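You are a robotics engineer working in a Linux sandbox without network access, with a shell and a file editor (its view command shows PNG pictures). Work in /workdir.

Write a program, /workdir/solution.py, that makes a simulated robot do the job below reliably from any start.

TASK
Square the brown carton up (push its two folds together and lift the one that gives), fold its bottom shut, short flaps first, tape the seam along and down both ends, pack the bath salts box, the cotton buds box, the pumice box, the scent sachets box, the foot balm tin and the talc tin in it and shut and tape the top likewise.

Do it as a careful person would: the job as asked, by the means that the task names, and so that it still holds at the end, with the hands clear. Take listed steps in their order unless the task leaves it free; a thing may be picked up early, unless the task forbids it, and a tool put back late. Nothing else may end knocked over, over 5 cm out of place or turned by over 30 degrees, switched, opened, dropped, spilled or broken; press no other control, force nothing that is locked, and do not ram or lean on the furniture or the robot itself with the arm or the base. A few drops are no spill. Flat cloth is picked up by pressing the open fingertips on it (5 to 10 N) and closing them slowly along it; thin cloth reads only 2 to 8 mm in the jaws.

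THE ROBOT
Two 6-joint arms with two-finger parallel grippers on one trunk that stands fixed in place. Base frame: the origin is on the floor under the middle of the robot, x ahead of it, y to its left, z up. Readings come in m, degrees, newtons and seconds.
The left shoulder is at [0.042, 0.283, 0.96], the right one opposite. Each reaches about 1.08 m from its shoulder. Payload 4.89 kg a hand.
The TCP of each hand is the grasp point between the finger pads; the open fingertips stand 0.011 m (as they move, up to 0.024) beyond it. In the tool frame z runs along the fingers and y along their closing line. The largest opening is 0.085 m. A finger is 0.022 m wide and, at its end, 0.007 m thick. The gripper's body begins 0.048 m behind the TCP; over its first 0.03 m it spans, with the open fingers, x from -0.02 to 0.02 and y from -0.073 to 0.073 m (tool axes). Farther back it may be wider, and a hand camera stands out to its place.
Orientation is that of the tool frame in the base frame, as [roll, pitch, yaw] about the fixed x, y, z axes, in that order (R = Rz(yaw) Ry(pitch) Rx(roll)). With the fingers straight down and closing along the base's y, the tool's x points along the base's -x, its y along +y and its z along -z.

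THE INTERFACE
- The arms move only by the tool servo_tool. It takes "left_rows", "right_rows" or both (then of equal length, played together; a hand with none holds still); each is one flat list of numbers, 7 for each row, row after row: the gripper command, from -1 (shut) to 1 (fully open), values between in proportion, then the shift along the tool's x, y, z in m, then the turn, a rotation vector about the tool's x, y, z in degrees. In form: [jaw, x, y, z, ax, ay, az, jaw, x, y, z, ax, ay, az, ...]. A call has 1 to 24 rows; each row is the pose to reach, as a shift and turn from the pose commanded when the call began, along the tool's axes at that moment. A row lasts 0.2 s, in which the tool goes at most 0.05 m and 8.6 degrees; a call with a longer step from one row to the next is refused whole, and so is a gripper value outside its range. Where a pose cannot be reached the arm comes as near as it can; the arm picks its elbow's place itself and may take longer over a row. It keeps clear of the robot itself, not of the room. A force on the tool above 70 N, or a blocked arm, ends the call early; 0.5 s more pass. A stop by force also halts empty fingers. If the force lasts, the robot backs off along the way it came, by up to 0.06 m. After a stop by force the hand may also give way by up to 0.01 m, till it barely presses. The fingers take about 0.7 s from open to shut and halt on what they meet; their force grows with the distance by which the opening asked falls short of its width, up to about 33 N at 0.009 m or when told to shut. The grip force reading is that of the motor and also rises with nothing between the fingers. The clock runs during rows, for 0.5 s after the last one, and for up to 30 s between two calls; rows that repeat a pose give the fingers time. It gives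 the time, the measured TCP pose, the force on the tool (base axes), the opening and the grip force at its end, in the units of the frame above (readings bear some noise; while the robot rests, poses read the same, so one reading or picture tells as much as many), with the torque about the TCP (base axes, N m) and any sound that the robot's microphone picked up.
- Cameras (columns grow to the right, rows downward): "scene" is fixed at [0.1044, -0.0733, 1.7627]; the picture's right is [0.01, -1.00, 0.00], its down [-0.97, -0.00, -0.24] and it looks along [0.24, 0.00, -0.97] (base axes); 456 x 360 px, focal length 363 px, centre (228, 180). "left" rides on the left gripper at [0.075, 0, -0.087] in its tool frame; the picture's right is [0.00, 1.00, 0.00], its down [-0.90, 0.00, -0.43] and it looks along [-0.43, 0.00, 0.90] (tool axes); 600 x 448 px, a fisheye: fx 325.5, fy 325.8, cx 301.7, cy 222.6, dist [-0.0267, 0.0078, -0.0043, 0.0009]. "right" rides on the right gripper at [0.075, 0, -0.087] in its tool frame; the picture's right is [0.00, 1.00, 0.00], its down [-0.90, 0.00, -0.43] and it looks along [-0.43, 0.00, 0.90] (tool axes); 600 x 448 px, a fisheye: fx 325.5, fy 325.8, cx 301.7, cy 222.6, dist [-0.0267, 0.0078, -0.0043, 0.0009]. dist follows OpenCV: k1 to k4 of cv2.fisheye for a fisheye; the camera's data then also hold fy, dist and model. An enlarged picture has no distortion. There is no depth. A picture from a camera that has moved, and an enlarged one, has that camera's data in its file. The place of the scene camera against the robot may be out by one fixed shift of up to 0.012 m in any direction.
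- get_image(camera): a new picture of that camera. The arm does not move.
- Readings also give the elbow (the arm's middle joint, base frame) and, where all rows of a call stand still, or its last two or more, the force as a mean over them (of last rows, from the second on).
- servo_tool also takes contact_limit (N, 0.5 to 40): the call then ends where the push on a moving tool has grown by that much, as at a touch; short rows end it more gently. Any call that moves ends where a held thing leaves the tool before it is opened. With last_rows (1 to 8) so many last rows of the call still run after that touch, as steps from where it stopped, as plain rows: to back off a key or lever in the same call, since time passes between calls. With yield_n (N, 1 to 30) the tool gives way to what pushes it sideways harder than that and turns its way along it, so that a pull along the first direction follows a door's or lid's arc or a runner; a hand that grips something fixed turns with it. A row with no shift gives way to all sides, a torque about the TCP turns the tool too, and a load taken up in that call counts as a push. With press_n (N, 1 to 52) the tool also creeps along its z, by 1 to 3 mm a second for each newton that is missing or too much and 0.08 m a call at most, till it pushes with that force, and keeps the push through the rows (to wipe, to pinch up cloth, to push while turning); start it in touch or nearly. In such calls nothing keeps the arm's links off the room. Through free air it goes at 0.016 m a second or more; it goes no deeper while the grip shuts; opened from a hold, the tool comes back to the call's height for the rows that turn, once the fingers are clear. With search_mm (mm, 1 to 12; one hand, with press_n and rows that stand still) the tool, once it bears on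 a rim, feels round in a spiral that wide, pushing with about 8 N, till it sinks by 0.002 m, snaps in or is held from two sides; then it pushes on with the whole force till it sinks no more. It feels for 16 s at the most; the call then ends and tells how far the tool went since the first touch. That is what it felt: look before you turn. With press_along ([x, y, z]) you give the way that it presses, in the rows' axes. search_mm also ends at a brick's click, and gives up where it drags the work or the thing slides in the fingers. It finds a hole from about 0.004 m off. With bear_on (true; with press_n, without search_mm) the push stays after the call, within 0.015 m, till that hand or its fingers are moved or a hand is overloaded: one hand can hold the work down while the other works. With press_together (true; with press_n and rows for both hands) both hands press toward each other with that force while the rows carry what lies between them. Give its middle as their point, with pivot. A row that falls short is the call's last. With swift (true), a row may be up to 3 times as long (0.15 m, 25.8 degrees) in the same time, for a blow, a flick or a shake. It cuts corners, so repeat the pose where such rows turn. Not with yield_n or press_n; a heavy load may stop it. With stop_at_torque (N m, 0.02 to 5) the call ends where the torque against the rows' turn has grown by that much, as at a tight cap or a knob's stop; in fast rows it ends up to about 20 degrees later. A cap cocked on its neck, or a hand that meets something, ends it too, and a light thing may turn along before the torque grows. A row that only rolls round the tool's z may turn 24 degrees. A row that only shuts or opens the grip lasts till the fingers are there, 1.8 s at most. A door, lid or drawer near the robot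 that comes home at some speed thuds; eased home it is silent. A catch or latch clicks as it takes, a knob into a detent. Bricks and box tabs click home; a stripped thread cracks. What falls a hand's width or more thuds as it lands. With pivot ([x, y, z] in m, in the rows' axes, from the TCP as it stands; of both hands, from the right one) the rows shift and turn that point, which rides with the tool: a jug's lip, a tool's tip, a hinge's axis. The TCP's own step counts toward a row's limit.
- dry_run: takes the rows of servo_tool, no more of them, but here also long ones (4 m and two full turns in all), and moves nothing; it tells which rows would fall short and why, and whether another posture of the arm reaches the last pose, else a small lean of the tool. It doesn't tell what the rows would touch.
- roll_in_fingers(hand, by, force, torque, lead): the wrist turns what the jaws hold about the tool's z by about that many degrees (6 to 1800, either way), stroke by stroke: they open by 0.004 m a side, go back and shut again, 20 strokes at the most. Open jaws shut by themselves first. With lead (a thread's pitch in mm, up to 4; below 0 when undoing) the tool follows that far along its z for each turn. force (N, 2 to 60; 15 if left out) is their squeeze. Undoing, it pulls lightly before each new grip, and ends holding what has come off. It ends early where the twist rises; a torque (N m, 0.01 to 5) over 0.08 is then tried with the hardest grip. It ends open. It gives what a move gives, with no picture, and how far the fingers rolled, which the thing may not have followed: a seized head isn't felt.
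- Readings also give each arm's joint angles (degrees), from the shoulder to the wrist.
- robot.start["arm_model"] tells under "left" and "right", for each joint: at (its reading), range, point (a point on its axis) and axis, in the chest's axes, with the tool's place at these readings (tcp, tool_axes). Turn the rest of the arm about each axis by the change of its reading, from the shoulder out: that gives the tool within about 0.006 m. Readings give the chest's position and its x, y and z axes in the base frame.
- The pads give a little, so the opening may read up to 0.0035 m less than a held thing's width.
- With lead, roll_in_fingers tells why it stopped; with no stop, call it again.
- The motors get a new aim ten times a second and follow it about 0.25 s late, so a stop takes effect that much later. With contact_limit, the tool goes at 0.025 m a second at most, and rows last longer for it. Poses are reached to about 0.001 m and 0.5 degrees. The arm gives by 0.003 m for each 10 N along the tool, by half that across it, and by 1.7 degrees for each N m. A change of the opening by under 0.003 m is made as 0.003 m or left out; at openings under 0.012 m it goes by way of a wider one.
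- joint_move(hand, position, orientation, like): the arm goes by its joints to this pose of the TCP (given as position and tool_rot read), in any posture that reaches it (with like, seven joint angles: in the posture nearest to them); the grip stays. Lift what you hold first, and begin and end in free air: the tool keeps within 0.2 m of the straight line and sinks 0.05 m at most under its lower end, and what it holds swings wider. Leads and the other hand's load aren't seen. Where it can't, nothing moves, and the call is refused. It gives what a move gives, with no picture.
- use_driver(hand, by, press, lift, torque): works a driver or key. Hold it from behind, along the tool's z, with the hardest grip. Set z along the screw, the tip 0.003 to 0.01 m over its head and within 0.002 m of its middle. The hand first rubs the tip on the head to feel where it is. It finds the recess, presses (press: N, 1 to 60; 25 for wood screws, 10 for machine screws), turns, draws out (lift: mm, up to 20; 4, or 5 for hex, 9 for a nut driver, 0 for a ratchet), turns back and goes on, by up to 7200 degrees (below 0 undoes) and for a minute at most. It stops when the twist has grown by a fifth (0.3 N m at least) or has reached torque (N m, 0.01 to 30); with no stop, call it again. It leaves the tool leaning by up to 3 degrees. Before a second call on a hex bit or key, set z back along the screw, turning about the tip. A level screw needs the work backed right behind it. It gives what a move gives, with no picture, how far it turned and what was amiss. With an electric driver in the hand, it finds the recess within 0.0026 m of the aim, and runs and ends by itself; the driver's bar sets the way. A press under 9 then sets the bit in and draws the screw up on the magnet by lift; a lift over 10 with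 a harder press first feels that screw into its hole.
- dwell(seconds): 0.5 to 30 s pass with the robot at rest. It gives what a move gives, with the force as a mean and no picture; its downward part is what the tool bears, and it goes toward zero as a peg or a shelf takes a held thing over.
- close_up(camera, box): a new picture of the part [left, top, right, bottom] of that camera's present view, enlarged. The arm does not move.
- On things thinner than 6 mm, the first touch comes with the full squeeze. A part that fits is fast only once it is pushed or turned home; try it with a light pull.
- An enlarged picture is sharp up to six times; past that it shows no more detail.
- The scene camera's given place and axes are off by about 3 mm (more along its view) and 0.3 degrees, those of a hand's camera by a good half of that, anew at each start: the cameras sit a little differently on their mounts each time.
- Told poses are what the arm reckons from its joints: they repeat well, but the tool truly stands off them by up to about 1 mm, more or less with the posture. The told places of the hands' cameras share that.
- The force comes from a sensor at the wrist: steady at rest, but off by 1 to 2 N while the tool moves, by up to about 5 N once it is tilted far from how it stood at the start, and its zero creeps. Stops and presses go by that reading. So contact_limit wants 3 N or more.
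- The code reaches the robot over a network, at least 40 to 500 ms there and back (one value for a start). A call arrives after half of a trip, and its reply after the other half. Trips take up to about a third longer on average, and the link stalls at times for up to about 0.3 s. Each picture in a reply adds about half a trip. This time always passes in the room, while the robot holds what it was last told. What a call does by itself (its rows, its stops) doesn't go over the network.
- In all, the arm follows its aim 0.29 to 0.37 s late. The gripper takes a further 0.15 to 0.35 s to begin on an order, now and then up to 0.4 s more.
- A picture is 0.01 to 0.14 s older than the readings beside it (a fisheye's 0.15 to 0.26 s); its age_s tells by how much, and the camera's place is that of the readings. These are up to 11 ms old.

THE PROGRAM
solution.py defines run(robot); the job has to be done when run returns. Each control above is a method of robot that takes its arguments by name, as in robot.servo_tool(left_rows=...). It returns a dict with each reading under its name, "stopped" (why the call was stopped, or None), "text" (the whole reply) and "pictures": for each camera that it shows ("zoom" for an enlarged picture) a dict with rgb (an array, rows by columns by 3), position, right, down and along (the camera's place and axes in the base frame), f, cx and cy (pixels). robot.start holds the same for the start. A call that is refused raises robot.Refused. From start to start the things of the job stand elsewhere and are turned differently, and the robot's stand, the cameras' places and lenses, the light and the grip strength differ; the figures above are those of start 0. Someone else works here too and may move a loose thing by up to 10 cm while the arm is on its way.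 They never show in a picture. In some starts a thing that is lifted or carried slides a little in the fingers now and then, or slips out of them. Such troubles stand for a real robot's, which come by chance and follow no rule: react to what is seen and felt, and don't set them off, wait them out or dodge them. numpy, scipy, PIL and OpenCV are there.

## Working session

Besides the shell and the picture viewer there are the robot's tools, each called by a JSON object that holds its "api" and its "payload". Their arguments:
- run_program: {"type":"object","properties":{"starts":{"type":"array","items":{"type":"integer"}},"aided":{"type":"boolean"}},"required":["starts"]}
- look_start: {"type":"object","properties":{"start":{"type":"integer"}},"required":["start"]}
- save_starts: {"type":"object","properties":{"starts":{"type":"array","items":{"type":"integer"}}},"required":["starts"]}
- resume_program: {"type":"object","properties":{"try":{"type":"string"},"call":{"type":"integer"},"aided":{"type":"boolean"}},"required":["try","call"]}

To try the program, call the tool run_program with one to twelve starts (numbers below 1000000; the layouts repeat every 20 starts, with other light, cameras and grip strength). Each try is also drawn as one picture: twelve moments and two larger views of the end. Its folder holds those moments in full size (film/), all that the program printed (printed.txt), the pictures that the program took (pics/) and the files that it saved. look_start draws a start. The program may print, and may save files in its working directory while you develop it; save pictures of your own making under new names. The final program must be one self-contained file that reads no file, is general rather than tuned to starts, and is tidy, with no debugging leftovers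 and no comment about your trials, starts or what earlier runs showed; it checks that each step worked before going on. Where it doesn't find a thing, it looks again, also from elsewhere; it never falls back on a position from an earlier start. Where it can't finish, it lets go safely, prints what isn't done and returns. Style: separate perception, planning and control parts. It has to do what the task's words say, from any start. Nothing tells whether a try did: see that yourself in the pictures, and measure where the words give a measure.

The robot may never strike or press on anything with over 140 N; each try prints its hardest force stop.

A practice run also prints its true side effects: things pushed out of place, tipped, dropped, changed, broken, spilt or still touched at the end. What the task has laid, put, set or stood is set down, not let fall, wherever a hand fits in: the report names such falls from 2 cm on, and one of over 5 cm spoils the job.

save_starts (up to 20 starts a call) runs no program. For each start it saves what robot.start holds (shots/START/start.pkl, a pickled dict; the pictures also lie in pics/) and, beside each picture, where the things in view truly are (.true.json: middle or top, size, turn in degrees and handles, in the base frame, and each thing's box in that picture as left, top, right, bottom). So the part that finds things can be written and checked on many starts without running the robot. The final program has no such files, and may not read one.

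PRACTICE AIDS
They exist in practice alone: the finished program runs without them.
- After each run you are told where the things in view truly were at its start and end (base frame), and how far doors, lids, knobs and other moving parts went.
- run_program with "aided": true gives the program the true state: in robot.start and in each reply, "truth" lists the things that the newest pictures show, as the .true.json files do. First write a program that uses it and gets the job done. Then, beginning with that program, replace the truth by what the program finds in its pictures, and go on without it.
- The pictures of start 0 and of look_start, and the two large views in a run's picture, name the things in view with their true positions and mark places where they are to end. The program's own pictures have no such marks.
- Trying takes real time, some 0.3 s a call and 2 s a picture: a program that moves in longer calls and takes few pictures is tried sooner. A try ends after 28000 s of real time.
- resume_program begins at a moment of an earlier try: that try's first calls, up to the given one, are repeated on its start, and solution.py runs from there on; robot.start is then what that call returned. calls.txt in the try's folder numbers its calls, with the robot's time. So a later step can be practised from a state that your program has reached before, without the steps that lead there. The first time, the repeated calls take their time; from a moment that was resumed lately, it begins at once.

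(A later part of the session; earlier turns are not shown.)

```bash
cd /workdir && cat src/s4_arm.py src/s5_moves.py
```

```text
# ======================================================================================
# Planning: the arms and what they must keep clear of
# ======================================================================================

SIDE = {"left": 1.0, "right": -1.0}
SHOULDER = {hand: np.array([0.06, 0.42 * side, 0.96]) for hand, side in SIDE.items()}
UPPER_ARM, FOREARM, WRIST_OFFSET, WRIST, HAND_LENGTH = 0.425, 0.3922, 0.1337, 0.100, 0.242
JOINT_LOW = np.array([-165.0, -90, 12, -62, -168, -172])
JOINT_HIGH = np.array([165.0, 108, 160, 269, 168, 172])
LEAST_SWING = 10        # nearer to zero the wrist locks
MOST_OPEN = 0.085
LINK_MARGIN = 0.008     # the robot halts by itself before its links meet
TRUNK = [Box(pose((-0.12, 0, 0.4)), np.array([0.3, 0.7, 0.405])),       # deck
         Box(pose((-0.063, 0, 1.3)), np.array([0.035, 0.035, 0.5])),    # mast
         Box(pose((0, 0, 1.8)), np.array([0.2, 0.2, 0.1]))]             # scene camera


def finger_length(opening):
    """How far the fingertips stand beyond the TCP."""
    return np.interp(opening, [0, 0.0425, 0.051, 0.06, 0.073, MOST_OPEN], [0.0235, 0.0215, 0.0206, 0.0187, 0.0155, 0.011])


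def forward(hand, joints):
    """Tool poses for rows of six joint angles, and the links as (start, end, radius, balls)."""
    side = SIDE[hand]
    pan, lift, elbow, pitch, swing, roll = np.moveaxis(joints, -1, 0)[..., None]
    out, across = X * cos(pan) - side * Y * sin(pan), Y * cos(pan) + side * X * sin(pan)
    upper, fore, wrist = (out * sin(a) + Z * cos(a) for a in (lift, lift + elbow, lift + elbow - pitch + 90))
    inward = -side * across
    shoulder = SHOULDER[hand] + 0 * out
    knee = shoulder + UPPER_ARM * upper
    wrist1 = knee + FOREARM * fore
    wrist2 = wrist1 + WRIST_OFFSET * inward
    wrist3 = wrist2 + WRIST * wrist
    z = inward * cos(swing) + np.cross(across, wrist) * sin(swing)
    x = side * np.cross(z, wrist) * sin(roll) - wrist * cos(roll)
    links = (
        (shoulder, shoulder + 0.158 * inward, 0.06, 5),
        (shoulder + 0.138 * inward, shoulder + 0.138 * inward + 0.4 * upper, 0.05, 12),
        (knee + 0.027 * inward, knee + 0.147 * inward, 0.055, 4),
        (knee + 0.007 * inward + 0.01 * fore, wrist1 + 0.007 * inward, 0.039, 14),
        (wrist1 - 0.013 * inward, wrist1 + 0.127 * inward, 0.041, 6),
        (wrist2 - 0.01 * wrist, wrist2 + 0.11 * wrist, 0.041, 5),
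        (wrist3 - 0.02 * z, wrist3 + 0.06 * z, 0.041, 4),
    )
    return pose(wrist3 + HAND_LENGTH * z, np.stack([x, np.cross(z, x), z], -1)), links


def inverse(hand, tools, bend=1):
    """Joint angles for tool poses, with the elbow up and the wrist bent either way; NaN if out of reach."""
    side, x, z = SIDE[hand], tools[..., :3, 0], tools[..., :3, 2]

    def dot(a, b):
        return (a * b).sum(-1)

    centre = tools[..., :3, 3] - HAND_LENGTH * z - SHOULDER[hand]
    with np.errstate(invalid="ignore", divide="ignore"):
        heading = np.arctan2(centre[..., 1], centre[..., 0])
        heading = heading + side * np.arcsin(WRIST_OFFSET / np.linalg.norm(centre[..., :2], axis=-1))
        out = X * np.cos(heading)[..., None] + Y * np.sin(heading)[..., None]
        across = np.cross(Z, out)
        wrist = np.expand_dims(bend, -1) * unit(np.cross(z, across))
        reach, rise = dot(centre - WRIST * wrist, out), (centre - WRIST * wrist)[..., 2]
        elbow = np.arccos((reach ** 2 + rise ** 2 - UPPER_ARM ** 2 - FOREARM ** 2) / (2 * UPPER_ARM * FOREARM))
        lift = np.arctan2(reach, rise) - np.arctan2(FOREARM * np.sin(elbow), UPPER_ARM + FOREARM * np.cos(elbow))
        pitch = lift + elbow + np.pi / 2 - np.arctan2(dot(wrist, out), wrist[..., 2])
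        swing = bend * np.arccos(-side * dot(across, z))
        roll = np.arctan2(side * dot(np.cross(z, wrist), x), -dot(wrist, x))
        joints = np.degrees(np.stack([-side * heading, lift, elbow, pitch, swing, roll], -1))
        joints[..., 3] = (joints[..., 3] + 76.5) % 360 - 76.5
    return joints


def joint_room(joints):
    """What is left before a joint meets its limit; a degree counts as two millimetres."""
    return 0.002 * np.nan_to_num(np.minimum(joints - JOINT_LOW, JOINT_HIGH - joints).min(-1), nan=-90)


@lru_cache(maxsize=None)
def hand_balls(opening):
    """Balls (x, y, z, radius in tool axes) that cover a hand; the last twelve are its fingers."""
    half, tip = opening / 2, finger_length(opening)
    knuckle = np.array([np.interp(opening, [0, 0.05], [0.054, 0.061]),
                        np.interp(opening, [0, 0.05, MOST_OPEN], [-0.066, -0.079, -0.089])])
    link = np.linspace(knuckle, (half + 0.023, tip - 0.051), 3)
    balls = [(0, 0, -0.16, 0.039), (0, 0, -0.125, 0.039), (0.08, 0, -0.1, 0.021), (0.052, 0, -0.117, 0.01),
             (-0.04, 0, -0.095, 0.018), (-0.04, 0, -0.112, 0.018), (0, 0.02, -0.078, 0.021), (0, -0.02, -0.078, 0.021)]
    balls += [(x, side * y, z, 0.008) for x in (-0.008, 0.008) for side in (1, -1) for y, z in link]
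    balls += [(x, side * (half + y), tip - back, r) for x in (-0.005, 0.005) for side in (1, -1)
              for y, back, r in ((0.0065, 0.034, 0.007), (0.0065, 0.019, 0.007), (0.004, 0.005, 0.005))]
    return np.array(balls)


def carried(frames, balls):
    points = apply(frames, balls[..., :3])
    return np.concatenate([points, np.broadcast_to(balls[..., 3:], points.shape[:-1] + (1,))], -1)


def box_gap(balls, boxes):
    """Least gap between a set of balls and some boxes, for each row of balls."""
    gap = np.full(balls.shape[:-2], np.inf)
    for box in boxes:
        over = np.abs(apply(np.linalg.inv(box.frame), balls[..., :3])) - box.half
        distance = np.linalg.norm(np.maximum(over, 0), axis=-1) + np.minimum(over.max(-1), 0)
        gap = np.minimum(gap, (distance - balls[..., 3]).min(-1, initial=np.inf))
    return gap


def ball_gap(first, second):
    """Least gap between two sets of balls, for each row of them."""
    first, second = np.float32(first), np.float32(second)
    a, b = first[..., :3], second[..., :3]
    square = (a * a).sum(-1)[..., None] + (b * b).sum(-1)[..., None, :] - 2 * a @ np.swapaxes(b, -1, -2)
    return (np.sqrt(np.maximum(square, 0)) - first[..., 3:] - second[..., None, :, 3]).min((-1, -2))


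class Arm:
    """One arm in a number of postures, as balls. A load is given as balls in the tool's axes."""

    def __init__(self, hand, joints, openings, load=None):
        tools, links = forward(hand, np.nan_to_num(joints))
        self.joints, self.tools = joints, tools
        self.links = np.concatenate([
            np.insert(np.moveaxis(np.linspace(start, end, count), 0, -2), 3, radius + LINK_MARGIN, -1)
            for start, end, radius, count in links], -2)
        self.end = carried(tools, np.array([hand_balls(round(opening, 3)) for opening in np.ravel(openings).tolist()]))
        self.body = np.concatenate([self.links, self.end[:, :-12]], -2)
        if load is not None:
            self.end = np.concatenate([self.end, carried(tools, load)], -2)
        self.balls = np.concatenate([self.links, self.end], -2)
        self.wide = carried(tools, hand_balls(MOST_OPEN)[8:])      # the robot itself takes its fingers for open

    def gap(self, other):
        return np.minimum.reduce([ball_gap(self.balls, other.balls), ball_gap(self.wide, other.links), ball_gap(other.wide, self.links)])

    def own_room(self):
        """Clearance from its joints' limits, from itself and from the trunk."""
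        return np.minimum.reduce([
            joint_room(self.joints),
            ball_gap(self.end, self.links[:, :35]) + LINK_MARGIN,
            ball_gap(self.links[:, 35:], self.links[:, :13]),
            box_gap(self.balls[:, 17:], TRUNK)])


def level_room(balls):
    """Clearance from the level of the board."""
    return (balls[..., 2] - balls[..., 3]).min(-1) - BOARD_Z


def behind(board):
    """The space behind the board, where the leaflet leans: it is left alone."""
    return [Box(board @ pose((0.2425, 0, 0.1245)) @ turned(Y, 27) @ pose(0.04 * X), np.array([0.04, 0.46, 0.149])),
            Box(board @ pose((0.38, 0, 0.122)), np.array([0.07, 0.46, 0.135]))]


# ======================================================================================
# Planning: the hand poses of each step, in the frame of the thing worked on
# ======================================================================================

Key = namedtuple("Key", "tool opening")

# One way to do a step. phases is a list of lists of rows; a row gives a Key for one hand or both.
# bends tells for each hand which way its wrist is bent, load what the left hand holds.
Option = namedtuple("Option", "phases bends style load", defaults=(None, None))
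UNBENT = {"left": 1, "right": 1}


def fingertips(point, back, camera_side, opening):
    """The hand with the middle of its fingertips at point, its wrist toward back."""
    z = -unit(back)
    x = unit(camera_side - z * (camera_side @ z))
    return Key(pose(point - z * finger_length(opening), np.column_stack([x, np.cross(z, x), z])), opening)


def leaning(out, angle):
    """The upright leant toward a level direction, and that direction dipped by as much."""
    return Z * cos(angle) + out * sin(angle), out * cos(angle) - Z * sin(angle)


def moved(key, shift=0 * Z, opening=None):
    return Key(pose(shift) @ key.tool, key.opening if opening is None else opening)


def raised(row, height):
    return {hand: moved(key, height * Z) for hand, key in row.items()}


def within(frame, rows):
    return [{hand: Key(frame @ key.tool, key.opening) for hand, key in row.items()} for row in rows]


# ---- The flat carton

CREASE = np.array([HALF_WIDTH - HALF_LENGTH, 0, CARD])      # between the two lower panels

# The angles of the long and the short lower panel to the board, and the squeeze on each fold.
# The creases spring back, so the carton is bent well past square.
SQUARING = stages((0, 2, 0, 0.0035), (4, 10, 0, 0.003), (6, 22, 0, 0.001), (4, 30, 5, 0.001), (5, 33, 20, 0.001),
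                  (7, 35, 40, 0.001), (4, 38, 52, 0.001), (6, 42, 68, 0.001), (6, 45, 85, 0.001), (2, 46, 89, 0.001))
LOWERING = stages((0, 46, 89, 0.001), (7, 38, 70, 0.001), (9, 20, 70, 0.001), (7, 6, 72, 0.001), (2, 3, 66, 0))


def drag_options(shift):
    """One hand pressed on the flat carton slides it: ready, touch, slide, leave."""
    options = []
    for hand, camera in product(HANDS, (X, -X)):
        start = fingertips(CREASE + 2 * CARD * Z, Z, camera, 0.051)
        keys = moved(start, 0.04 * Z), start, moved(start, shift), moved(start, shift + 0.04 * Z)
        options.append(Option([[{hand: key}] for key in keys], {hand: 1}))
    return options


def squaring_option(hands):
    """The first hand takes the fold that gives: ready, beside, push, lift, lower, leave."""
    def row(long_angle, short_angle, squeeze):
        giving = CREASE + 2 * HALF_LENGTH * (X * cos(long_angle) + Z * sin(long_angle))
        other = CREASE + 2 * HALF_WIDTH * (Z * sin(short_angle) - X * cos(short_angle))
        outward = unit(giving - other) * (CARD * sin((long_angle + short_angle) / 2) - squeeze)
        keys = []
        for fold, end, angle, below in ((giving + outward, X, short_angle, 0.0025), (other - outward, -X, long_angle, 0.0015)):
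            back, out = leaning(end, max(0.0, angle - 70))
            keys.append(fingertips(fold + 0.011 * out - below * back, back, out, 0.051))
        return dict(zip(hands, keys))

    beside, lowered = row(0.3, 0, -0.011), row(*LOWERING[-1])
    leave = [{hand: moved(lowered[hand], (out, 0, up)) for hand, (out, up) in zip(hands, shifts)}
             for shifts in (((0.015, 0), (-0.04, 0)), ((0.015, 0.06), (-0.06, 0.01)), ((0.015, 0.15), (-0.06, 0.06)))]
    return Option([[raised(beside, 0.06)], [beside], [row(0.3, 0, SQUARING[0][2])],
                   [row(*values) for values in SQUARING], [row(*values) for values in LOWERING], leave], UNBENT)


# ---- Carrying and turning the carton

def carrying(start, end, share, lift=0.0):
    """The carton's frame on its way between two resting places, which may lie a quarter roll apart."""
    first, last, roll = start.frame(), end.frame(), end.roll - start.roll
    frame = blend(first, last, share)
    if roll:
        frame[2, 3] = BOARD_Z + start.height() * cos(90 * share) + end.height() * sin(90 * share)
    return pose(lift * Z) @ frame @ turned(X, roll * share)


Clasp = namedtuple("Clasp", "roll lean camera bend")


def clasp(hand, style, gap):
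    """A hand's fingertips on the middle of its end wall, in the carton's frame."""
    out = -SIDE[hand] * X
    back, under = (turned(X, style.roll)[:3, :3] @ way for way in leaning(out, style.lean))
    return fingertips(out * (HALF_LENGTH + CARD + gap) + 0.011 * under, back, style.camera * under, 0.055)


def carry_option(start, end, styles, squeeze=0.0025, count=2):
    """In the base frame: ready, beside, clasp, carry in a number of rows, set down, leave."""
    def at(share, gap, lift=0.0):
        return within(carrying(start, end, share, lift), [{hand: clasp(hand, style, gap) for hand, style in styles.items()}])

    carry = [at(share, -squeeze, 0.006)[0] for share in np.linspace(0, 1, count + 1)]
    return Option([at(0, 0.035, 0.05), at(0, 0.03), at(0, -squeeze), carry, at(1, -squeeze), at(1, 0.03) + at(1, 0.035, 0.05)],
                  {hand: style.bend for hand, style in styles.items()}, styles)


def carry_options(start, end, hand):
    """The ways in which one hand can take its part in carrying."""
    rolls = (start.roll - end.roll) / 2 + np.array([0, -15, 15, -30, 30, -45, 45])
    walls = carried(np.linalg.inv(start.frame()), surface(start.faces()))
    styles = [Clasp(roll, lean, camera, bend) for bend in (1, -1) for roll in rolls
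              for lean, camera in ((38, 1), (48, -1), (28, 1), (55, 1), (65, -1))
              if ball_gap(carried(clasp(hand, Clasp(roll, lean, camera, bend), 0).tool, hand_balls(0.055)[:-12]), walls) > 0.006]
    return [carry_option(start, end, {hand: style}) for style in styles]


# ---- The flaps. These poses are given in the carton's mouth frame.

def flap_axes(out, angle):
    """The direction from a flap's crease to its edge, and that of its outer face."""
    return leaning(out, -angle)


def short_flaps_option(skew, deepest):
    """Both hands square the carton by its short flaps and fold them: ready, beside, fold, leave."""
    def row(angle, gap=0.0, turn=0.0):
        keys = {}
        for hand in HANDS:
            end = -SIDE[hand] * X
            out = turned(Z, turn)[:3, :3] @ end
            (along, normal), (back, side) = flap_axes(out, angle), leaning(out, 25)
            point = end * HALF_LENGTH - SHORT_DROP * Z + 0.062 * along + normal * (CARD / 2 + gap + 0.011 * abs(side @ normal))
            keys[hand] = fingertips(point, back, side, 0.0595)
        return keys

    fold = stages((0, 0, 0.01, skew), (2, 0, 0, skew), (3, 3, 0, skew), (4, 6, 0, 0), (round(deepest / 5), deepest, 0, 0))
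    leave = [row(angle) for angle in np.arange(deepest, 55, -10)] + [raised(row(55, 0.01), 0.06)]
    return Option([[raised(row(0, 0.025, skew), 0.05)], [row(0, 0.025, skew)], [row(*values) for values in fold], leave], UNBENT)


def long_flaps_option(pincher, first, keep_camera, push_camera, bend):
    """One hand keeps the short flaps down while the other folds a long flap by its end; the first
    then pushes the second long flap and presses both: ready, keep, pinch, fold, cross over, push,
    let go, press, leave. Its fingers barely span the short flaps, so they catch one after the other.
    """
    keeper, end = HANDS[pincher == "left"], -SIDE[pincher] * X

    def keep(height, shift=0.0, lean=0):
        point = -0.022 * first * Y + height * Z - shift * end
        return {keeper: fingertips(point, leaning(-end, lean)[0], keep_camera * Y, MOST_OPEN)}

    def pinch(angle, away=0.0, opening=0.0):
        along, normal = flap_axes(first * Y, angle)
        back = along * cos(60) + end * sin(60)
        centre = first * HALF_WIDTH * Y + normal * CARD / 2 + 0.061 * along + 0.103 * end + away * back
        return {pincher: fingertips(centre - finger_length(opening) * back, back, end, opening)}

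    def push(angle, gap=0.0, up=0.0):
        along, normal = flap_axes(-first * Y, angle)
        point = -first * (HALF_WIDTH - 0.02) * Y + 0.055 * along + normal * (CARD + gap) + up * Z - 0.01 * end
        return {keeper: fingertips(point, Z, push_camera * X, 0.04)}

    above, over = keep(0.1)[keeper], push(0, 0.015, 0.045)[keeper]
    cross = [{keeper: Key(blend(above.tool, over.tool, share), over.opening)} for share in (0.5, 1)]
    return Option([
        [{**keep(0.1, 0.007, 16), **pinch(0, 0.07, 0.04)}],
        [{**keep(0.06, 0.007, 16), **pinch(0, 0, 0.04)}, keep(0.028, 0.007, 16), keep(0.026, -0.006, 16), keep(0.012, -0.004), keep(-0.007)],
        [pinch(0)],
        [pinch(angle) for angle in range(5, 71, 5)],
        [keep(0.1)] + cross + [push(0, 0.015)],
        [push(0, 0.007)] + [push(angle) for angle in range(0, 71, 5)],
        [pinch(70, 0, 0.013)] * 3 + [pinch(70, 0.07, 0.013)],
        [push(angle) for angle in (75, 80, 85, 88, 90)],
        [push(90, 0, 0.08)]], {pincher: bend, keeper: 1}, (pincher, keeper))


LONG_FLAPS_OPTIONS = [long_flaps_option(*style) for style in product(HANDS, *[(1, -1)] * 4)]


# ---- The tape. Strokes run from the right hand's end to the left hand's; these poses are given in
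# the mouth frame turned round, so that x runs with the stroke.

STROKE = turned(Z, 180)
STROKE_BEND, GUN_TIP = -1, 60
WALL_AT, TOP_AT = HALF_LENGTH + CARD + ROLLER_RADIUS, CARD + ROLLER_RADIUS    # the roller's middle in touch
LEG, WALL_TOP, TOP_START, HAND_OVER, TOP_END = 0.056, -0.014, -0.099, -0.055, 0.105
START_SLOPE, TOP_SLOPE, LATE_SLOPE, END_SLOPE = 48, 63, 75, 159
GIVE_ALONG, GIVE_ACROSS = 0.0003, 0.002    # m/N at the roller, along and across its line to the grip
GUN_BALLS = np.array([(x, GUN_GRIP[1], 0, 0.017) for x in np.linspace(-0.14, -0.04, 5)]
                     + [(*(GUN_ROLL + 0.028 * (X * cos(a) + Y * sin(a))), 0.032) for a in range(0, 360, 60)]
                     + [(0.1, -0.03, 0, 0.03), (0.128, -0.04, 0, 0.029)])

# Round a corner the roller goes unpressed, as it would catch in the creases: along, height, slope.
FIRST_CORNER = stages((0, -WALL_AT - 0.002, -0.003, START_SLOPE), (2, -WALL_AT, 0.008, 54), (2, 0.007 - WALL_AT, 0.016, 60),
                      (2, TOP_START, TOP_AT + 0.003, TOP_SLOPE))
SECOND_CORNER = stages((0, 0.108, TOP_AT + 0.002, 78), (4, 0.119, TOP_AT, 105), (4, WALL_AT + 0.005, 0.005, 130),
                       (4, WALL_AT + 0.005, WALL_TOP, END_SLOPE))
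TEARING = stages((0, WALL_AT + 0.005, -LEG, END_SLOPE), (4, WALL_AT + 0.03, -LEG, 135), (5, WALL_AT + 0.08, 0.03, 125))


def gun_in_hand(lean):
    """The gun's frame in the axes of a hand that took its handle, leaning toward the handle's end."""
    back, side = leaning(-X, lean)
    return np.linalg.inv(fingertips(GUN_GRIP - finger_length(0) * back, back, side, 0).tool)


def gun_options(in_hand):
    """In the gun's frame: ready, at the handle, tipped, lifted.

    The pads cannot hold the gun level by its handle, so it is tipped on its rim before it leaves the board.
    """
    def row(opening, height=0.0, share=0.0, yaw=0, back=0.0):
        frame = placed(*(GUN_GRIP - share * back * X), share * yaw) @ turned(X, -share * GUN_TIP) @ pose(-GUN_GRIP)
        height += max(0.0, -GUN_HALF[2] - apply(frame, [GUN_RIM])[0, 2])
        return {"left": Key(pose(height * Z) @ frame @ np.linalg.inv(in_hand), opening)}

    return [Option([[row(0.055, 0.07)], [row(0.055)], [row(0.0, 0.0, share, *way) for share in np.linspace(0, 1, 16)],
                    [row(0.0, 0.07, 1, *way)]], {"left": 1}, None, carried(in_hand, GUN_BALLS))
            for way in ((0, 0), (25, 0), (25, 0.06), (50, 0), (50, 0.06), (25, 0.11))]


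def gun_axes(slope):
    """slope is the angle by which the gun points below the direction of the stroke."""
    return np.column_stack([X * cos(slope) - Z * sin(slope), -X * sin(slope) - Z * cos(slope), Y])


def rolling(in_hand, along, height, slope, push=0 * Z):
    """The left hand with the gun's roller at a place on the seam's plane, pushing with a force."""
    gun = pose(X * along + Z * height, gun_axes(slope)) @ pose(-GUN_ROLLER)
    return {"left": Key(pose(gun_give(slope) @ push) @ gun @ np.linalg.inv(in_hand), 0.0)}


def gun_give(slope):
    """How far the hand must go past the touch for each newton of push."""
    lever = gun_axes(slope) @ unit(GUN_ROLLER - GUN_GRIP)
    return GIVE_ACROSS * np.eye(3) + (GIVE_ALONG - GIVE_ACROSS) * np.outer(lever, lever)


def holding(along, across, heading, lean, camera, opening):
    """The right hand with its fingertips on the shut flaps."""
    back, side = leaning(X * cos(heading) + Y * sin(heading), lean)
    return fingertips(np.array([along, across, CARD + 0.011 * sin(lean)]), back, camera * side, opening)


def taping_parts(in_hand):
    """Options for the gun's whole way, for the hand that holds both flaps down at first, and for
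    the hand that holds the carton from beside the tape once that keeps them shut.
    """
    def gun(*places):
        return [rolling(in_hand, *place) for place in places]

    def helped(keys, rows):
        clear = [key for key in keys if box_gap(carried(key.tool, hand_balls(key.opening)[:-12]), [shut]) > 0.008]
        return [Option([[{**rows[0], "right": moved(key, 0.07 * Z)}], [{"right": key}]] + [[row] for row in rows[1:]],
                       {"left": STROKE_BEND, "right": bend}, key, load) for key in clear for bend in (1, -1)]

    load, shut = carried(in_hand, GUN_BALLS), Box(pose(-0.1 * Z), np.array([HALF_LENGTH + CARD, HALF_WIDTH + CARD, 0.1 + CARD]))
    before = gun((-WALL_AT - 0.03, -LEG, START_SLOPE), FIRST_CORNER[0], FIRST_CORNER[-1], (HAND_OVER, TOP_AT, TOP_SLOPE))
    after = before[-1:] + gun((0.03, TOP_AT, 70), *SECOND_CORNER[::4], TEARING[0], TEARING[-1])
    holders = [holding(along, 0, heading, lean, camera, 0.08)
               for along, heading, lean, camera in product((0.05, 0.085), (0, -25, -45, -135), (0, 20, 35), (1, -1))]
    braces = [holding(along, -0.055, heading, lean, camera, 0.021)
              for along, heading, lean, camera in product((-0.04, 0.03), (-60, -90, -120), (35, 50, 65), (1, -1))]
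    return ([Option([[row] for row in before + after], {"left": STROKE_BEND}, None, load)],
            helped(holders, before), helped(braces, after))


# ---- The goods

HOVER = 0.01        # from this height a thing is set down by touch


def good_balls(name):
    length, width, height = GOODS[name].size
    return np.array([(x * (length - height) / 2, y * (width - height) / 2, height / 2, 0.7 * height) for x in (1, -1) for y in (1, -1)])


def good_grip(name, lean, camera):
    """A hand round a good's width, in the good's frame."""
    _, width, height = GOODS[name].size
    back, side = leaning(X, lean)
    return fingertips((height - 0.022 + 0.007 * abs(sin(lean))) * Z, back, camera * side, width)


def pick_option(hand, grip, yaw, spare):
    """In the good's frame, with the fingers wider than it by spare: ready, round it, lifted."""
    key = Key(turned(Z, yaw) @ grip.tool, grip.opening + spare)
    return Option([[{hand: moved(key, height * Z)}] for height in (0.07, 0, 0.07)], {hand: 1}, grip)


def place_options(name, hand, level):
    """In the carton's frame, onto something at a level: ready, low, over its place, leave. The way in keeps off the end wall."""
    walls = [Box(pose(side * (half + 0.05) * axis + FLAP / 2 * Z), (0.15, 0.15, HALF_HEIGHT + FLAP / 2) - 0.1 * axis)
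             for side in (1, -1) for half, axis in ((HALF_LENGTH - 0.002, X), (HALF_WIDTH, Y))]
    place, low, top = GOODS[name].place, level + HOVER, HALF_HEIGHT + FLAP + 0.03
    entry = place - 0.015 * round(place / 0.07)
    options = []
    for lean, camera in product(range(-36, 37, 12), (1, -1)):
        grip = good_grip(name, lean, camera)
        keys = [moved(grip, (x, 0, z)) for x, z in ((entry, top), (entry, low), (place, low), (place, top))]
        way = np.linspace(keys[3].tool, moved(keys[2], -HOVER * Z).tool, 6)
        if box_gap(carried(way, hand_balls(0.055)), walls).min() > 0.004:
            options.append(Option([[{hand: key}] for key in keys], {hand: 1}, grip))
    return options
```

```bash
cd /workdir && cat src/s6_plan.py src/s7_rig.py
```

```text
# ======================================================================================
# Planning: choosing among options, places and routes
# ======================================================================================

PLENTY, ENOUGH = 0.025, 0.008      # clearances


class Setback(Exception):
    """Something did not go as planned."""


def samples(option):
    """The keys of each hand at up to three rows of each phase."""
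    state, rows = {}, []
    for phase in option.phases:
        chosen = np.linspace(-1, len(phase) - 1, 4)[1:].round().clip(0)
        for index, row in enumerate(phase):
            state = {**state, **row}
            rows += [state] * (index in chosen)
    return {hand: [row[hand] for row in rows] for hand in option.bends}


def clearance(frames, options, boxes, own=None):
    """The least clearance of options (columns) that are carried out in some frames (rows).

    own is the box of the thing worked on, in those frames; the arms must keep off it, the hands not.
    """
    keys, load = [samples(option) for option in options], options[0].load
    room, joints, openings = np.full(len(frames) * len(options), PLENTY), {}, {}
    for hand in options[0].bends:
        tools = np.asarray(frames)[:, None, None] @ np.array([[key.tool for key in each[hand]] for each in keys])
        angles = inverse(hand, tools, np.array([[option.bends[hand]] for option in options])).reshape(len(room), -1, 6)
        leap = np.nan_to_num(np.abs(np.diff(angles, axis=1))).max((1, 2), initial=0)
        swing = np.nan_to_num(np.abs(angles[..., 4])).min(-1)
        room = np.minimum.reduce([room, joint_room(angles).min(-1), 0.002 * (swing - LEAST_SWING), 0.002 * (140 - leap)])
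        joints[hand] = angles
        openings[hand] = np.tile([[key.opening for key in each[hand]] for each in keys], (len(frames), 1))
    frames = np.repeat(frames, len(options), 0)
    for row in range(angles.shape[1]):
        alive = np.flatnonzero(room > 0)
        for part in (alive[first:first + 500] for first in range(0, len(alive), 500)):
            arms = [Arm(hand, joints[hand][part, row], openings[hand][part, row], load if hand == "left" else None) for hand in joints]
            gaps = [arms[0].gap(arms[1])] if len(arms) > 1 else []
            for arm in arms:
                gaps += [arm.own_room(), level_room(arm.body), box_gap(arm.balls[:, 17:], boxes)]
                gaps += [box_gap(arm.links[:, 17:], [Box(frames[part] @ own.frame, own.half)])] if own else []
            room[part] = np.minimum.reduce([room[part]] + gaps)
    return room.reshape(-1, len(options))


def choose(frame, options, boxes, own=None):
    """The first option with ample clearance, or else that with the most, and its clearance."""
    room = np.concatenate([clearance([frame], list(alike), boxes, own)[0] for _, alike in groupby(options, lambda o: set(o.bends))])
    best = np.argmax(np.minimum(room, 2 * ENOUGH))
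    return options[best], room[best]


# A step is a list of parts, each a list of options, in a frame that lies at offset from the carton's middle.
Step = namedtuple("Step", "offset parts boxes")
MOUTH = pose(HALF_HEIGHT * Z)


def solid(offset):
    """The carton with its flaps up, in the frame of a step."""
    return Box(np.linalg.inv(offset), np.array([HALF_LENGTH, HALF_WIDTH, HALF_HEIGHT + 0.03]))


def step_room(cartons, step):
    frames = np.array([carton.frame() @ step.offset for carton in cartons])
    room = np.minimum(box_gap(np.array([surface(carton.faces()) for carton in cartons]), step.boxes), PLENTY)
    for options in step.parts:
        alive = np.flatnonzero(room > 0)
        if len(alive):
            room[alive] = np.minimum(room[alive], clearance(frames[alive], options, step.boxes, solid(step.offset)).max(-1))
    return room


def spots(carton, board, boxes):
    """The carton at those places on the board where it stands clear of other things."""
    found = []
    for frame in around(board, np.arange(-0.09, 0.061, 0.03), np.arange(-0.12, 0.161, 0.04), range(-140, -59, 10)):
        spot = carton._replace(x=frame[0, 3], y=frame[1, 3], yaw=yaw_of(frame))
        balls = surface(spot.faces())
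        foot = apply(np.linalg.inv(board), balls[balls[:, 2] < BOARD_Z + 0.01, :3])
        if (np.abs(foot[:, :2]) < BOARD_HALF).all() and box_gap(balls, boxes) > 0.015:
            found.append(spot)
    return found


def plan_carry(start, end, steps, board, boxes, least=0.0):
    """Where and how to carry the carton, so that it lies as end does and the coming steps have room.

    The first step must get more clearance than least. Gives the place and the option, or None.
    """
    places = spots(end, board, boxes)
    score = np.array([-0.004 * distance - 0.00002 * angle for distance, angle in (apart(start.frame(), place.frame()) for place in places)])
    room = np.full(len(places), PLENTY)
    for index, step in enumerate(steps):
        alive = np.flatnonzero(room > 0)
        if len(alive):
            room[alive] = np.minimum(room[alive], step_room([places[i] for i in alive], step))
        score += 0.7 ** index * (np.maximum(room, 0) + np.clip(room, 0, ENOUGH) + ENOUGH * (room > 0))
        score[(room <= least) & (index == 0)] = -np.inf
    best, plan, walls = -np.inf, None, carried(np.linalg.inv(start.frame()), surface(start.faces()))
    for index in np.argsort(-score)[:40]:
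        if score[index] <= best:
            break
        way = np.array([carrying(start, places[index], share) for share in (0.25, 0.5, 0.75)])
        if box_gap(carried(way, walls), boxes).min() > 0.004:
            styles, room = plan_clasp(start, places[index], boxes)
            worth = score[index] + 4 * min(room - 1.5 * ENOUGH, 0)
            if room > 0 and worth > best:
                best, plan = worth, (places[index], styles)
    return plan


def plan_clasp(start, end, boxes):
    styles = {}
    for hand in HANDS:
        option, room = choose(pose(), carry_options(start, end, hand), boxes)
        styles.update(option.style)
        if room <= 0:
            return styles, room
    return styles, clearance([pose()], [carry_option(start, end, styles)], boxes)[0, 0]


def plan_drag(flat, option, board, boxes):
    """The shift, in the flat carton's frame, that gives the hands room to square it."""
    shifts = grid((0.09, 0.06), 0.01).reshape(-1, 3)
    frames, balls = flat @ pose(shifts, np.tile(np.eye(3), (len(shifts), 1, 1))), surface(FLAT_FACES)
    over = (np.abs(apply(np.linalg.inv(board) @ frames, balls[:, :3])[..., :2]) - BOARD_HALF).max((1, 2))
    room = np.minimum(clearance(frames, [option], boxes)[:, 0], box_gap(carried(frames, balls), boxes))
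    worth = np.minimum(room, ENOUGH + 0.004) - 0.02 * np.linalg.norm(shifts, axis=-1) - 0.2 * np.maximum(over, 0)
    return shifts[np.argmax(worth)]


def plan_gun_grip(gun, boxes):
    """The gun's frame in a hand that takes it as upright as the arm's reach allows."""
    grips = [gun_in_hand(lean) for lean in (0, 12, 24)]
    return grips[np.argmax([min(choose(gun, gun_options(grip), boxes)[1], ENOUGH) for grip in grips])]


def plan_packing(name, good, carton, level, boxes):
    """The options for picking a good and for placing it, with one grip, and their clearance."""
    ways, plans = list(product(range(0, 360, 20 if GOODS[name].round else 180), (0.02, 0.014, 0.009))), []
    for hand in HANDS:
        places = place_options(name, hand, level)
        for place, place_room in zip(places, clearance([carton.frame()], places, boxes, solid(pose()))[0]):
            picks = [pick_option(hand, place.style, *way) for way in ways]
            for pick, (_, spare), room in zip(picks, ways, clearance([good], picks, boxes + [carton.box()])[0]):
                effort = span(first_joints(pick, good)[hand], first_joints(place, carton.frame())[hand]) + 3 * pick.style.tool[2, 2]
                room = min(room, place_room, spare / 2)
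                plans.append((room - 0.001 * np.nan_to_num(effort), pick, place, room))
    return max(plans, key=lambda plan: plan[0])[1:]


def first_joints(option, frame):
    return {hand: inverse(hand, frame @ key.tool, option.bends[hand]) for hand, key in option.phases[0][0].items()}


# ---- Viewpoints

CAMERA_IN_HAND = np.array([0.075, 0, -0.087])
CLEAR_SIGHT = turned(Y, -11)       # along its z the hand's camera looks past the fingers
SWEEP = np.array([0.012, 0.012, 0.010, 0.006, 0.005, 0.003])      # how far a degree of each joint moves the arm


def span(first, second):
    return np.linalg.norm((first - second) * SWEEP, axis=-1)


def viewpoint(hand, joints, target, facing, distance, used, boxes, other):
    """Joint angles near the given ones from which a hand sees a face at target, and not along used directions."""
    views = [(-back, turned(Z, heading)[:3, :3] @ side)
             for heading, lean in product(range(0, 360, 30), (15, 30, 45))
             for back in [leaning(X * cos(heading) + Y * sin(heading), lean)[0]] for side in (X, Y, -X, -Y)]
    sight, side = np.moveaxis(views, 1, 0)
    side = unit(side - sight * (side * sight).sum(-1, keepdims=True))
    tools = pose(target - distance * sight, np.stack([side, np.cross(sight, side), sight], -1)) @ CLEAR_SIGHT.T @ pose(-CAMERA_IN_HAND)
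    angles, sight = np.concatenate([inverse(hand, tools, bend) for bend in (1, -1)]), np.tile(sight, (2, 1))
    arm = Arm(hand, angles, MOST_OPEN)
    room = np.minimum.reduce([arm.own_room(), box_gap(arm.balls, boxes), arm.gap(other)])
    likeness = np.max(sight @ np.reshape(list(used) + [0 * Z], (-1, 3)).T, -1)
    cost = np.nan_to_num(span(angles, joints)) + 100 * np.maximum(PLENTY - room, 0)
    cost += 10 * np.maximum(likeness - cos(50), 0) + 10 * np.maximum(sight @ facing + cos(55), 0)
    cost[np.nan_to_num(np.abs(angles[:, 4])) < 2 * LEAST_SWING] = np.inf
    return angles[np.argmin(cost)], sight[np.argmin(cost)]


# ---- Routes

class Router:
    """Finds a free way between two postures of both arms, each given as 2 x 6 joint angles.

    With on_edge, the left hand stays near level, as the gun in it must.
    """

    def __init__(self, start, goal, openings, loads, on_edge, boxes):
        self.ends, self.boxes = np.array([start, goal]), boxes
        self.openings, self.loads, self.on_edge = openings, loads, on_edge
        self.at_ends, self.wanted = self.gaps(self.ends), PLENTY

    def gaps(self, postures):
        arms = [Arm(hand, postures[:, i], self.openings[hand], self.loads[hand]) for i, hand in enumerate(HANDS)]
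        gaps = [gap for arm in arms for gap in (arm.own_room(), box_gap(arm.balls, self.boxes), level_room(arm.balls))]
        if self.on_edge:
            gaps[0] = np.minimum(gaps[0], PLENTY + 0.3 * (cos(GUN_TIP - 8) - np.abs(arms[0].tools[:, 2, 2])))
        return np.column_stack(gaps + [arms[0].gap(arms[1])])

    def free(self, postures):
        """Near the ends, hardly more clearance is asked for than there is at the ends themselves."""
        away = span(postures[:, None], self.ends)
        away = np.concatenate([np.repeat(away, 3, -1), away.max(-1, keepdims=True)], -1)
        return (self.gaps(postures) > np.minimum(self.wanted, (self.at_ends - 0.003 + 5 * self.wanted * away).min(1))).all(-1)

    @staticmethod
    def line(first, second, step=0.02):
        return np.linspace(first, second, int(span(first, second).max() / step) + 2)[1:]

    def advance(self, first, second):
        """The farthest free posture on the line toward second, and whether that is second itself."""
        line = self.line(first, second)
        count = np.argmin(np.append(self.free(line), False))
        return (second, True) if count == len(line) else (line[count - 2] if count > 1 else first, False)

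    def route(self):
        """Grow a tree of ways from either end till they meet; then cut the corners."""
        random, trees = np.random.default_rng(0), [[[end]] for end in self.ends]
        spread = np.array([1, 1, 1, 2, 2, 2]) * (span(*self.ends) > 0)[:, None]
        target = self.ends[0]
        for attempt in range(1500):
            self.wanted, chains = np.interp(attempt, (100, 600), (PLENTY, ENOUGH)), []
            for tree in trees if attempt % 2 == 0 else trees[::-1]:
                chain = min(tree, key=lambda known: span(known[-1], target).sum())
                target, met = self.advance(chain[-1], target)
                chains.append(chain + [target])
                tree.append(chains[-1])
            if met:
                first, second = chains[::1 - 2 * (attempt % 2)]
                return self.shortened(first + second[::-1], random)
            target = self.ends[0] + random.random() * (self.ends[1] - self.ends[0])
            target = np.clip(target + random.normal(size=(2, 6)) * spread * random.uniform(3, 35), JOINT_LOW, JOINT_HIGH)
        raise Setback("there is no free way for the arms")

    def shortened(self, corners, random):
        path = np.concatenate([corners[:1]] + [self.line(*pair) for pair in zip(corners, corners[1:])])
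        for _ in range(40 * (len(corners) > 5)):
            first, last = np.sort(random.integers(-len(path) // 4, len(path) * 5 // 4, 2).clip(0, len(path) - 1))
            line = self.line(path[first], path[last])
            if len(line) < last - first and self.free(line).all():
                path = np.concatenate([path[:first + 1], line, path[last + 1:]])
        return path


# ======================================================================================
# Control: the robot
# ======================================================================================

ROW_SHIFT, ROW_TURN, ROWS_A_CALL = 0.04, 8.0, 24
PARKED = np.array([-15.0, -12, 95, 83, 90, -15])       # joint angles: high up, beside the work


class Rig:
    """The robot's controls in terms of keys, with its latest readings."""

    def __init__(self, robot):
        self.robot, self.reading, self.heard = robot, robot.start, set()
        self.loads, self.on_edge = dict.fromkeys(HANDS), False
        self.aim = {hand: Key(self.tool(hand), self.opening(hand)) for hand in HANDS}

    def tool(self, hand):
        return pose(self.reading[hand + "_position"], Rotation.from_euler("xyz", self.reading[hand + "_tool_rot"], degrees=True).as_matrix())

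    def joints(self, hand):
        return np.delete(self.reading[hand + "_joint angles"], 2)

    def force(self, hand):
        return np.array(self.reading[hand + "_ft_force"])

    def opening(self, hand):
        return min(self.reading[hand + "_opening"], MOST_OPEN)

    def holds(self, hand):
        return self.reading[hand + "_grasp_force"] > 6 and self.opening(hand) > 0.012

    def arm(self, hand):
        return Arm(hand, self.joints(hand)[None], self.opening(hand))

    def settle(self, *hands):
        """Take the poses as read for the commanded ones."""
        for hand in hands:
            self.aim[hand] = Key(self.tool(hand), self.aim[hand].opening)

    def send(self, rows, **limits):
        """One call. Gives why it ended early, if so."""
        numbers = {hand + "_rows": [float(value) for row in rows for value in (
            2 * row[hand].opening / MOST_OPEN - 1, *np.concatenate(difference(self.aim[hand].tool, row[hand].tool)))] for hand in rows[0]}
        self.reading = self.robot.servo_tool(**numbers, **limits)
        self.heard.update(re.findall(r"rip|snap|thud", "".join(re.findall(r"heard:.*", self.reading["text"]))))
        self.aim.update(rows[-1])
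        stop = self.reading["stopped"] or ("out of reach" if "hand out of reach" in self.reading["text"] else None)
        if stop:
            self.settle(*HANDS)
        return stop

    def paced(self, rows, step, rest):
        """Fill in rows so that none is longer than step, and add some at rest."""
        state = {hand: self.aim[hand] for hand in HANDS if any(hand in row for row in rows)}
        filled = []
        for row in rows:
            row = {**state, **row}
            count = max(max(np.divide(apart(state[hand].tool, row[hand].tool), (step, ROW_TURN))) for hand in row)
            filled += [{hand: Key(blend(state[hand].tool, row[hand].tool, share), row[hand].opening) for hand in row}
                       for share in np.linspace(0, 1, int(count) + 2)[1:]]
            state = row
        return filled + [state] * rest

    def play(self, rows, step=ROW_SHIFT, rest=0, touch=None):
        """Go through rows. With touch, end where the hands meet that force, and tell if they did."""
        limits = {"contact_limit": touch} if touch else {}
        waiting = self.paced(rows, step, rest)
        while waiting:
            sent, waiting = waiting[:ROWS_A_CALL], waiting[ROWS_A_CALL:]
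            stop = self.send(sent, **limits)
            if not stop:
                continue
            lost = re.search(r"row (\d+) \((\w+) hand\): the held thing left", stop)
            if lost and self.loads[lost[2]] is None:        # a hand that only pressed on something left it
                waiting = self.paced(sent[int(lost[1]) - 1:] + waiting, step, 0)
            elif touch and "changed" in stop:
                return True
            else:
                raise Setback(stop)
        return False

    def grip(self, hand, opening):
        self.play([{hand: moved(self.aim[hand], opening=opening)}], rest=3)

    def bear(self, hand, force):
        """Press down with a hand and leave it pressing; force is as the wrist reads it."""
        along = (self.aim[hand].tool[:3, :3].T @ -Z).tolist()
        self.send([{hand: self.aim[hand]}] * 12, press_n=float(force), press_along=along, bear_on=True)
        self.settle(hand)

    def back_off(self, hand, shift):
        """Take a hand out of touch."""
        self.settle(hand)
        self.play([{hand: moved(self.aim[hand], shift)}], step=0.02, rest=2)
        self.settle(hand)

    def travel(self, goals, boxes, openings=None):
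        """Go through free air to joint angles."""
        openings = {**{hand: self.aim[hand].opening for hand in HANDS}, **(openings or {})}
        widths = {hand: max(openings[hand], self.opening(hand)) for hand in HANDS}
        for _ in range(3):
            start = np.array([self.joints(hand) for hand in HANDS])
            goal = np.array([goals.get(hand, self.joints(hand)) for hand in HANDS])
            path = Router(start, goal, widths, self.loads, self.on_edge, boxes).route()
            if self.follow(path, {hand: openings[hand] for hand in goals}):
                return self.settle(*goals)
        raise Setback("the arms do not follow their route")

    def follow(self, path, openings):
        """Run along a path of postures; tell whether the joints kept to it."""
        tools = {hand: forward(hand, path[:, HANDS.index(hand)])[0] for hand in openings}
        marks = [0]
        for index in range(1, len(path)):
            beyond = min(index + 1, len(path) - 1)
            lengths = [np.divide(apart(way[marks[-1]], way[beyond]), (ROW_SHIFT, ROW_TURN)).max() for way in tools.values()]
            if index == beyond or max(lengths + [span(path[marks[-1]], path[beyond]).max() / 0.08]) > 1:
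                marks.append(index)
        for first in range(1, len(marks), ROWS_A_CALL - 4):
            part = marks[first:first + ROWS_A_CALL - 4]
            rows = [{hand: Key(tools[hand][index], openings[hand]) for hand in tools} for index in part]
            self.play(rows, step=1.2 * ROW_SHIFT, rest=2 * (part[-1] == marks[-1]))
            if span(path[part[-1]], [self.joints(hand) for hand in HANDS]).max() > 0.06:
                return False
        return True

    def view(self, camera, board):
        picture = self.robot.get_image(camera=camera)["pictures"][camera]
        return View(picture, np.concatenate([self.arm(hand).balls[0] for hand in HANDS]), board)
```

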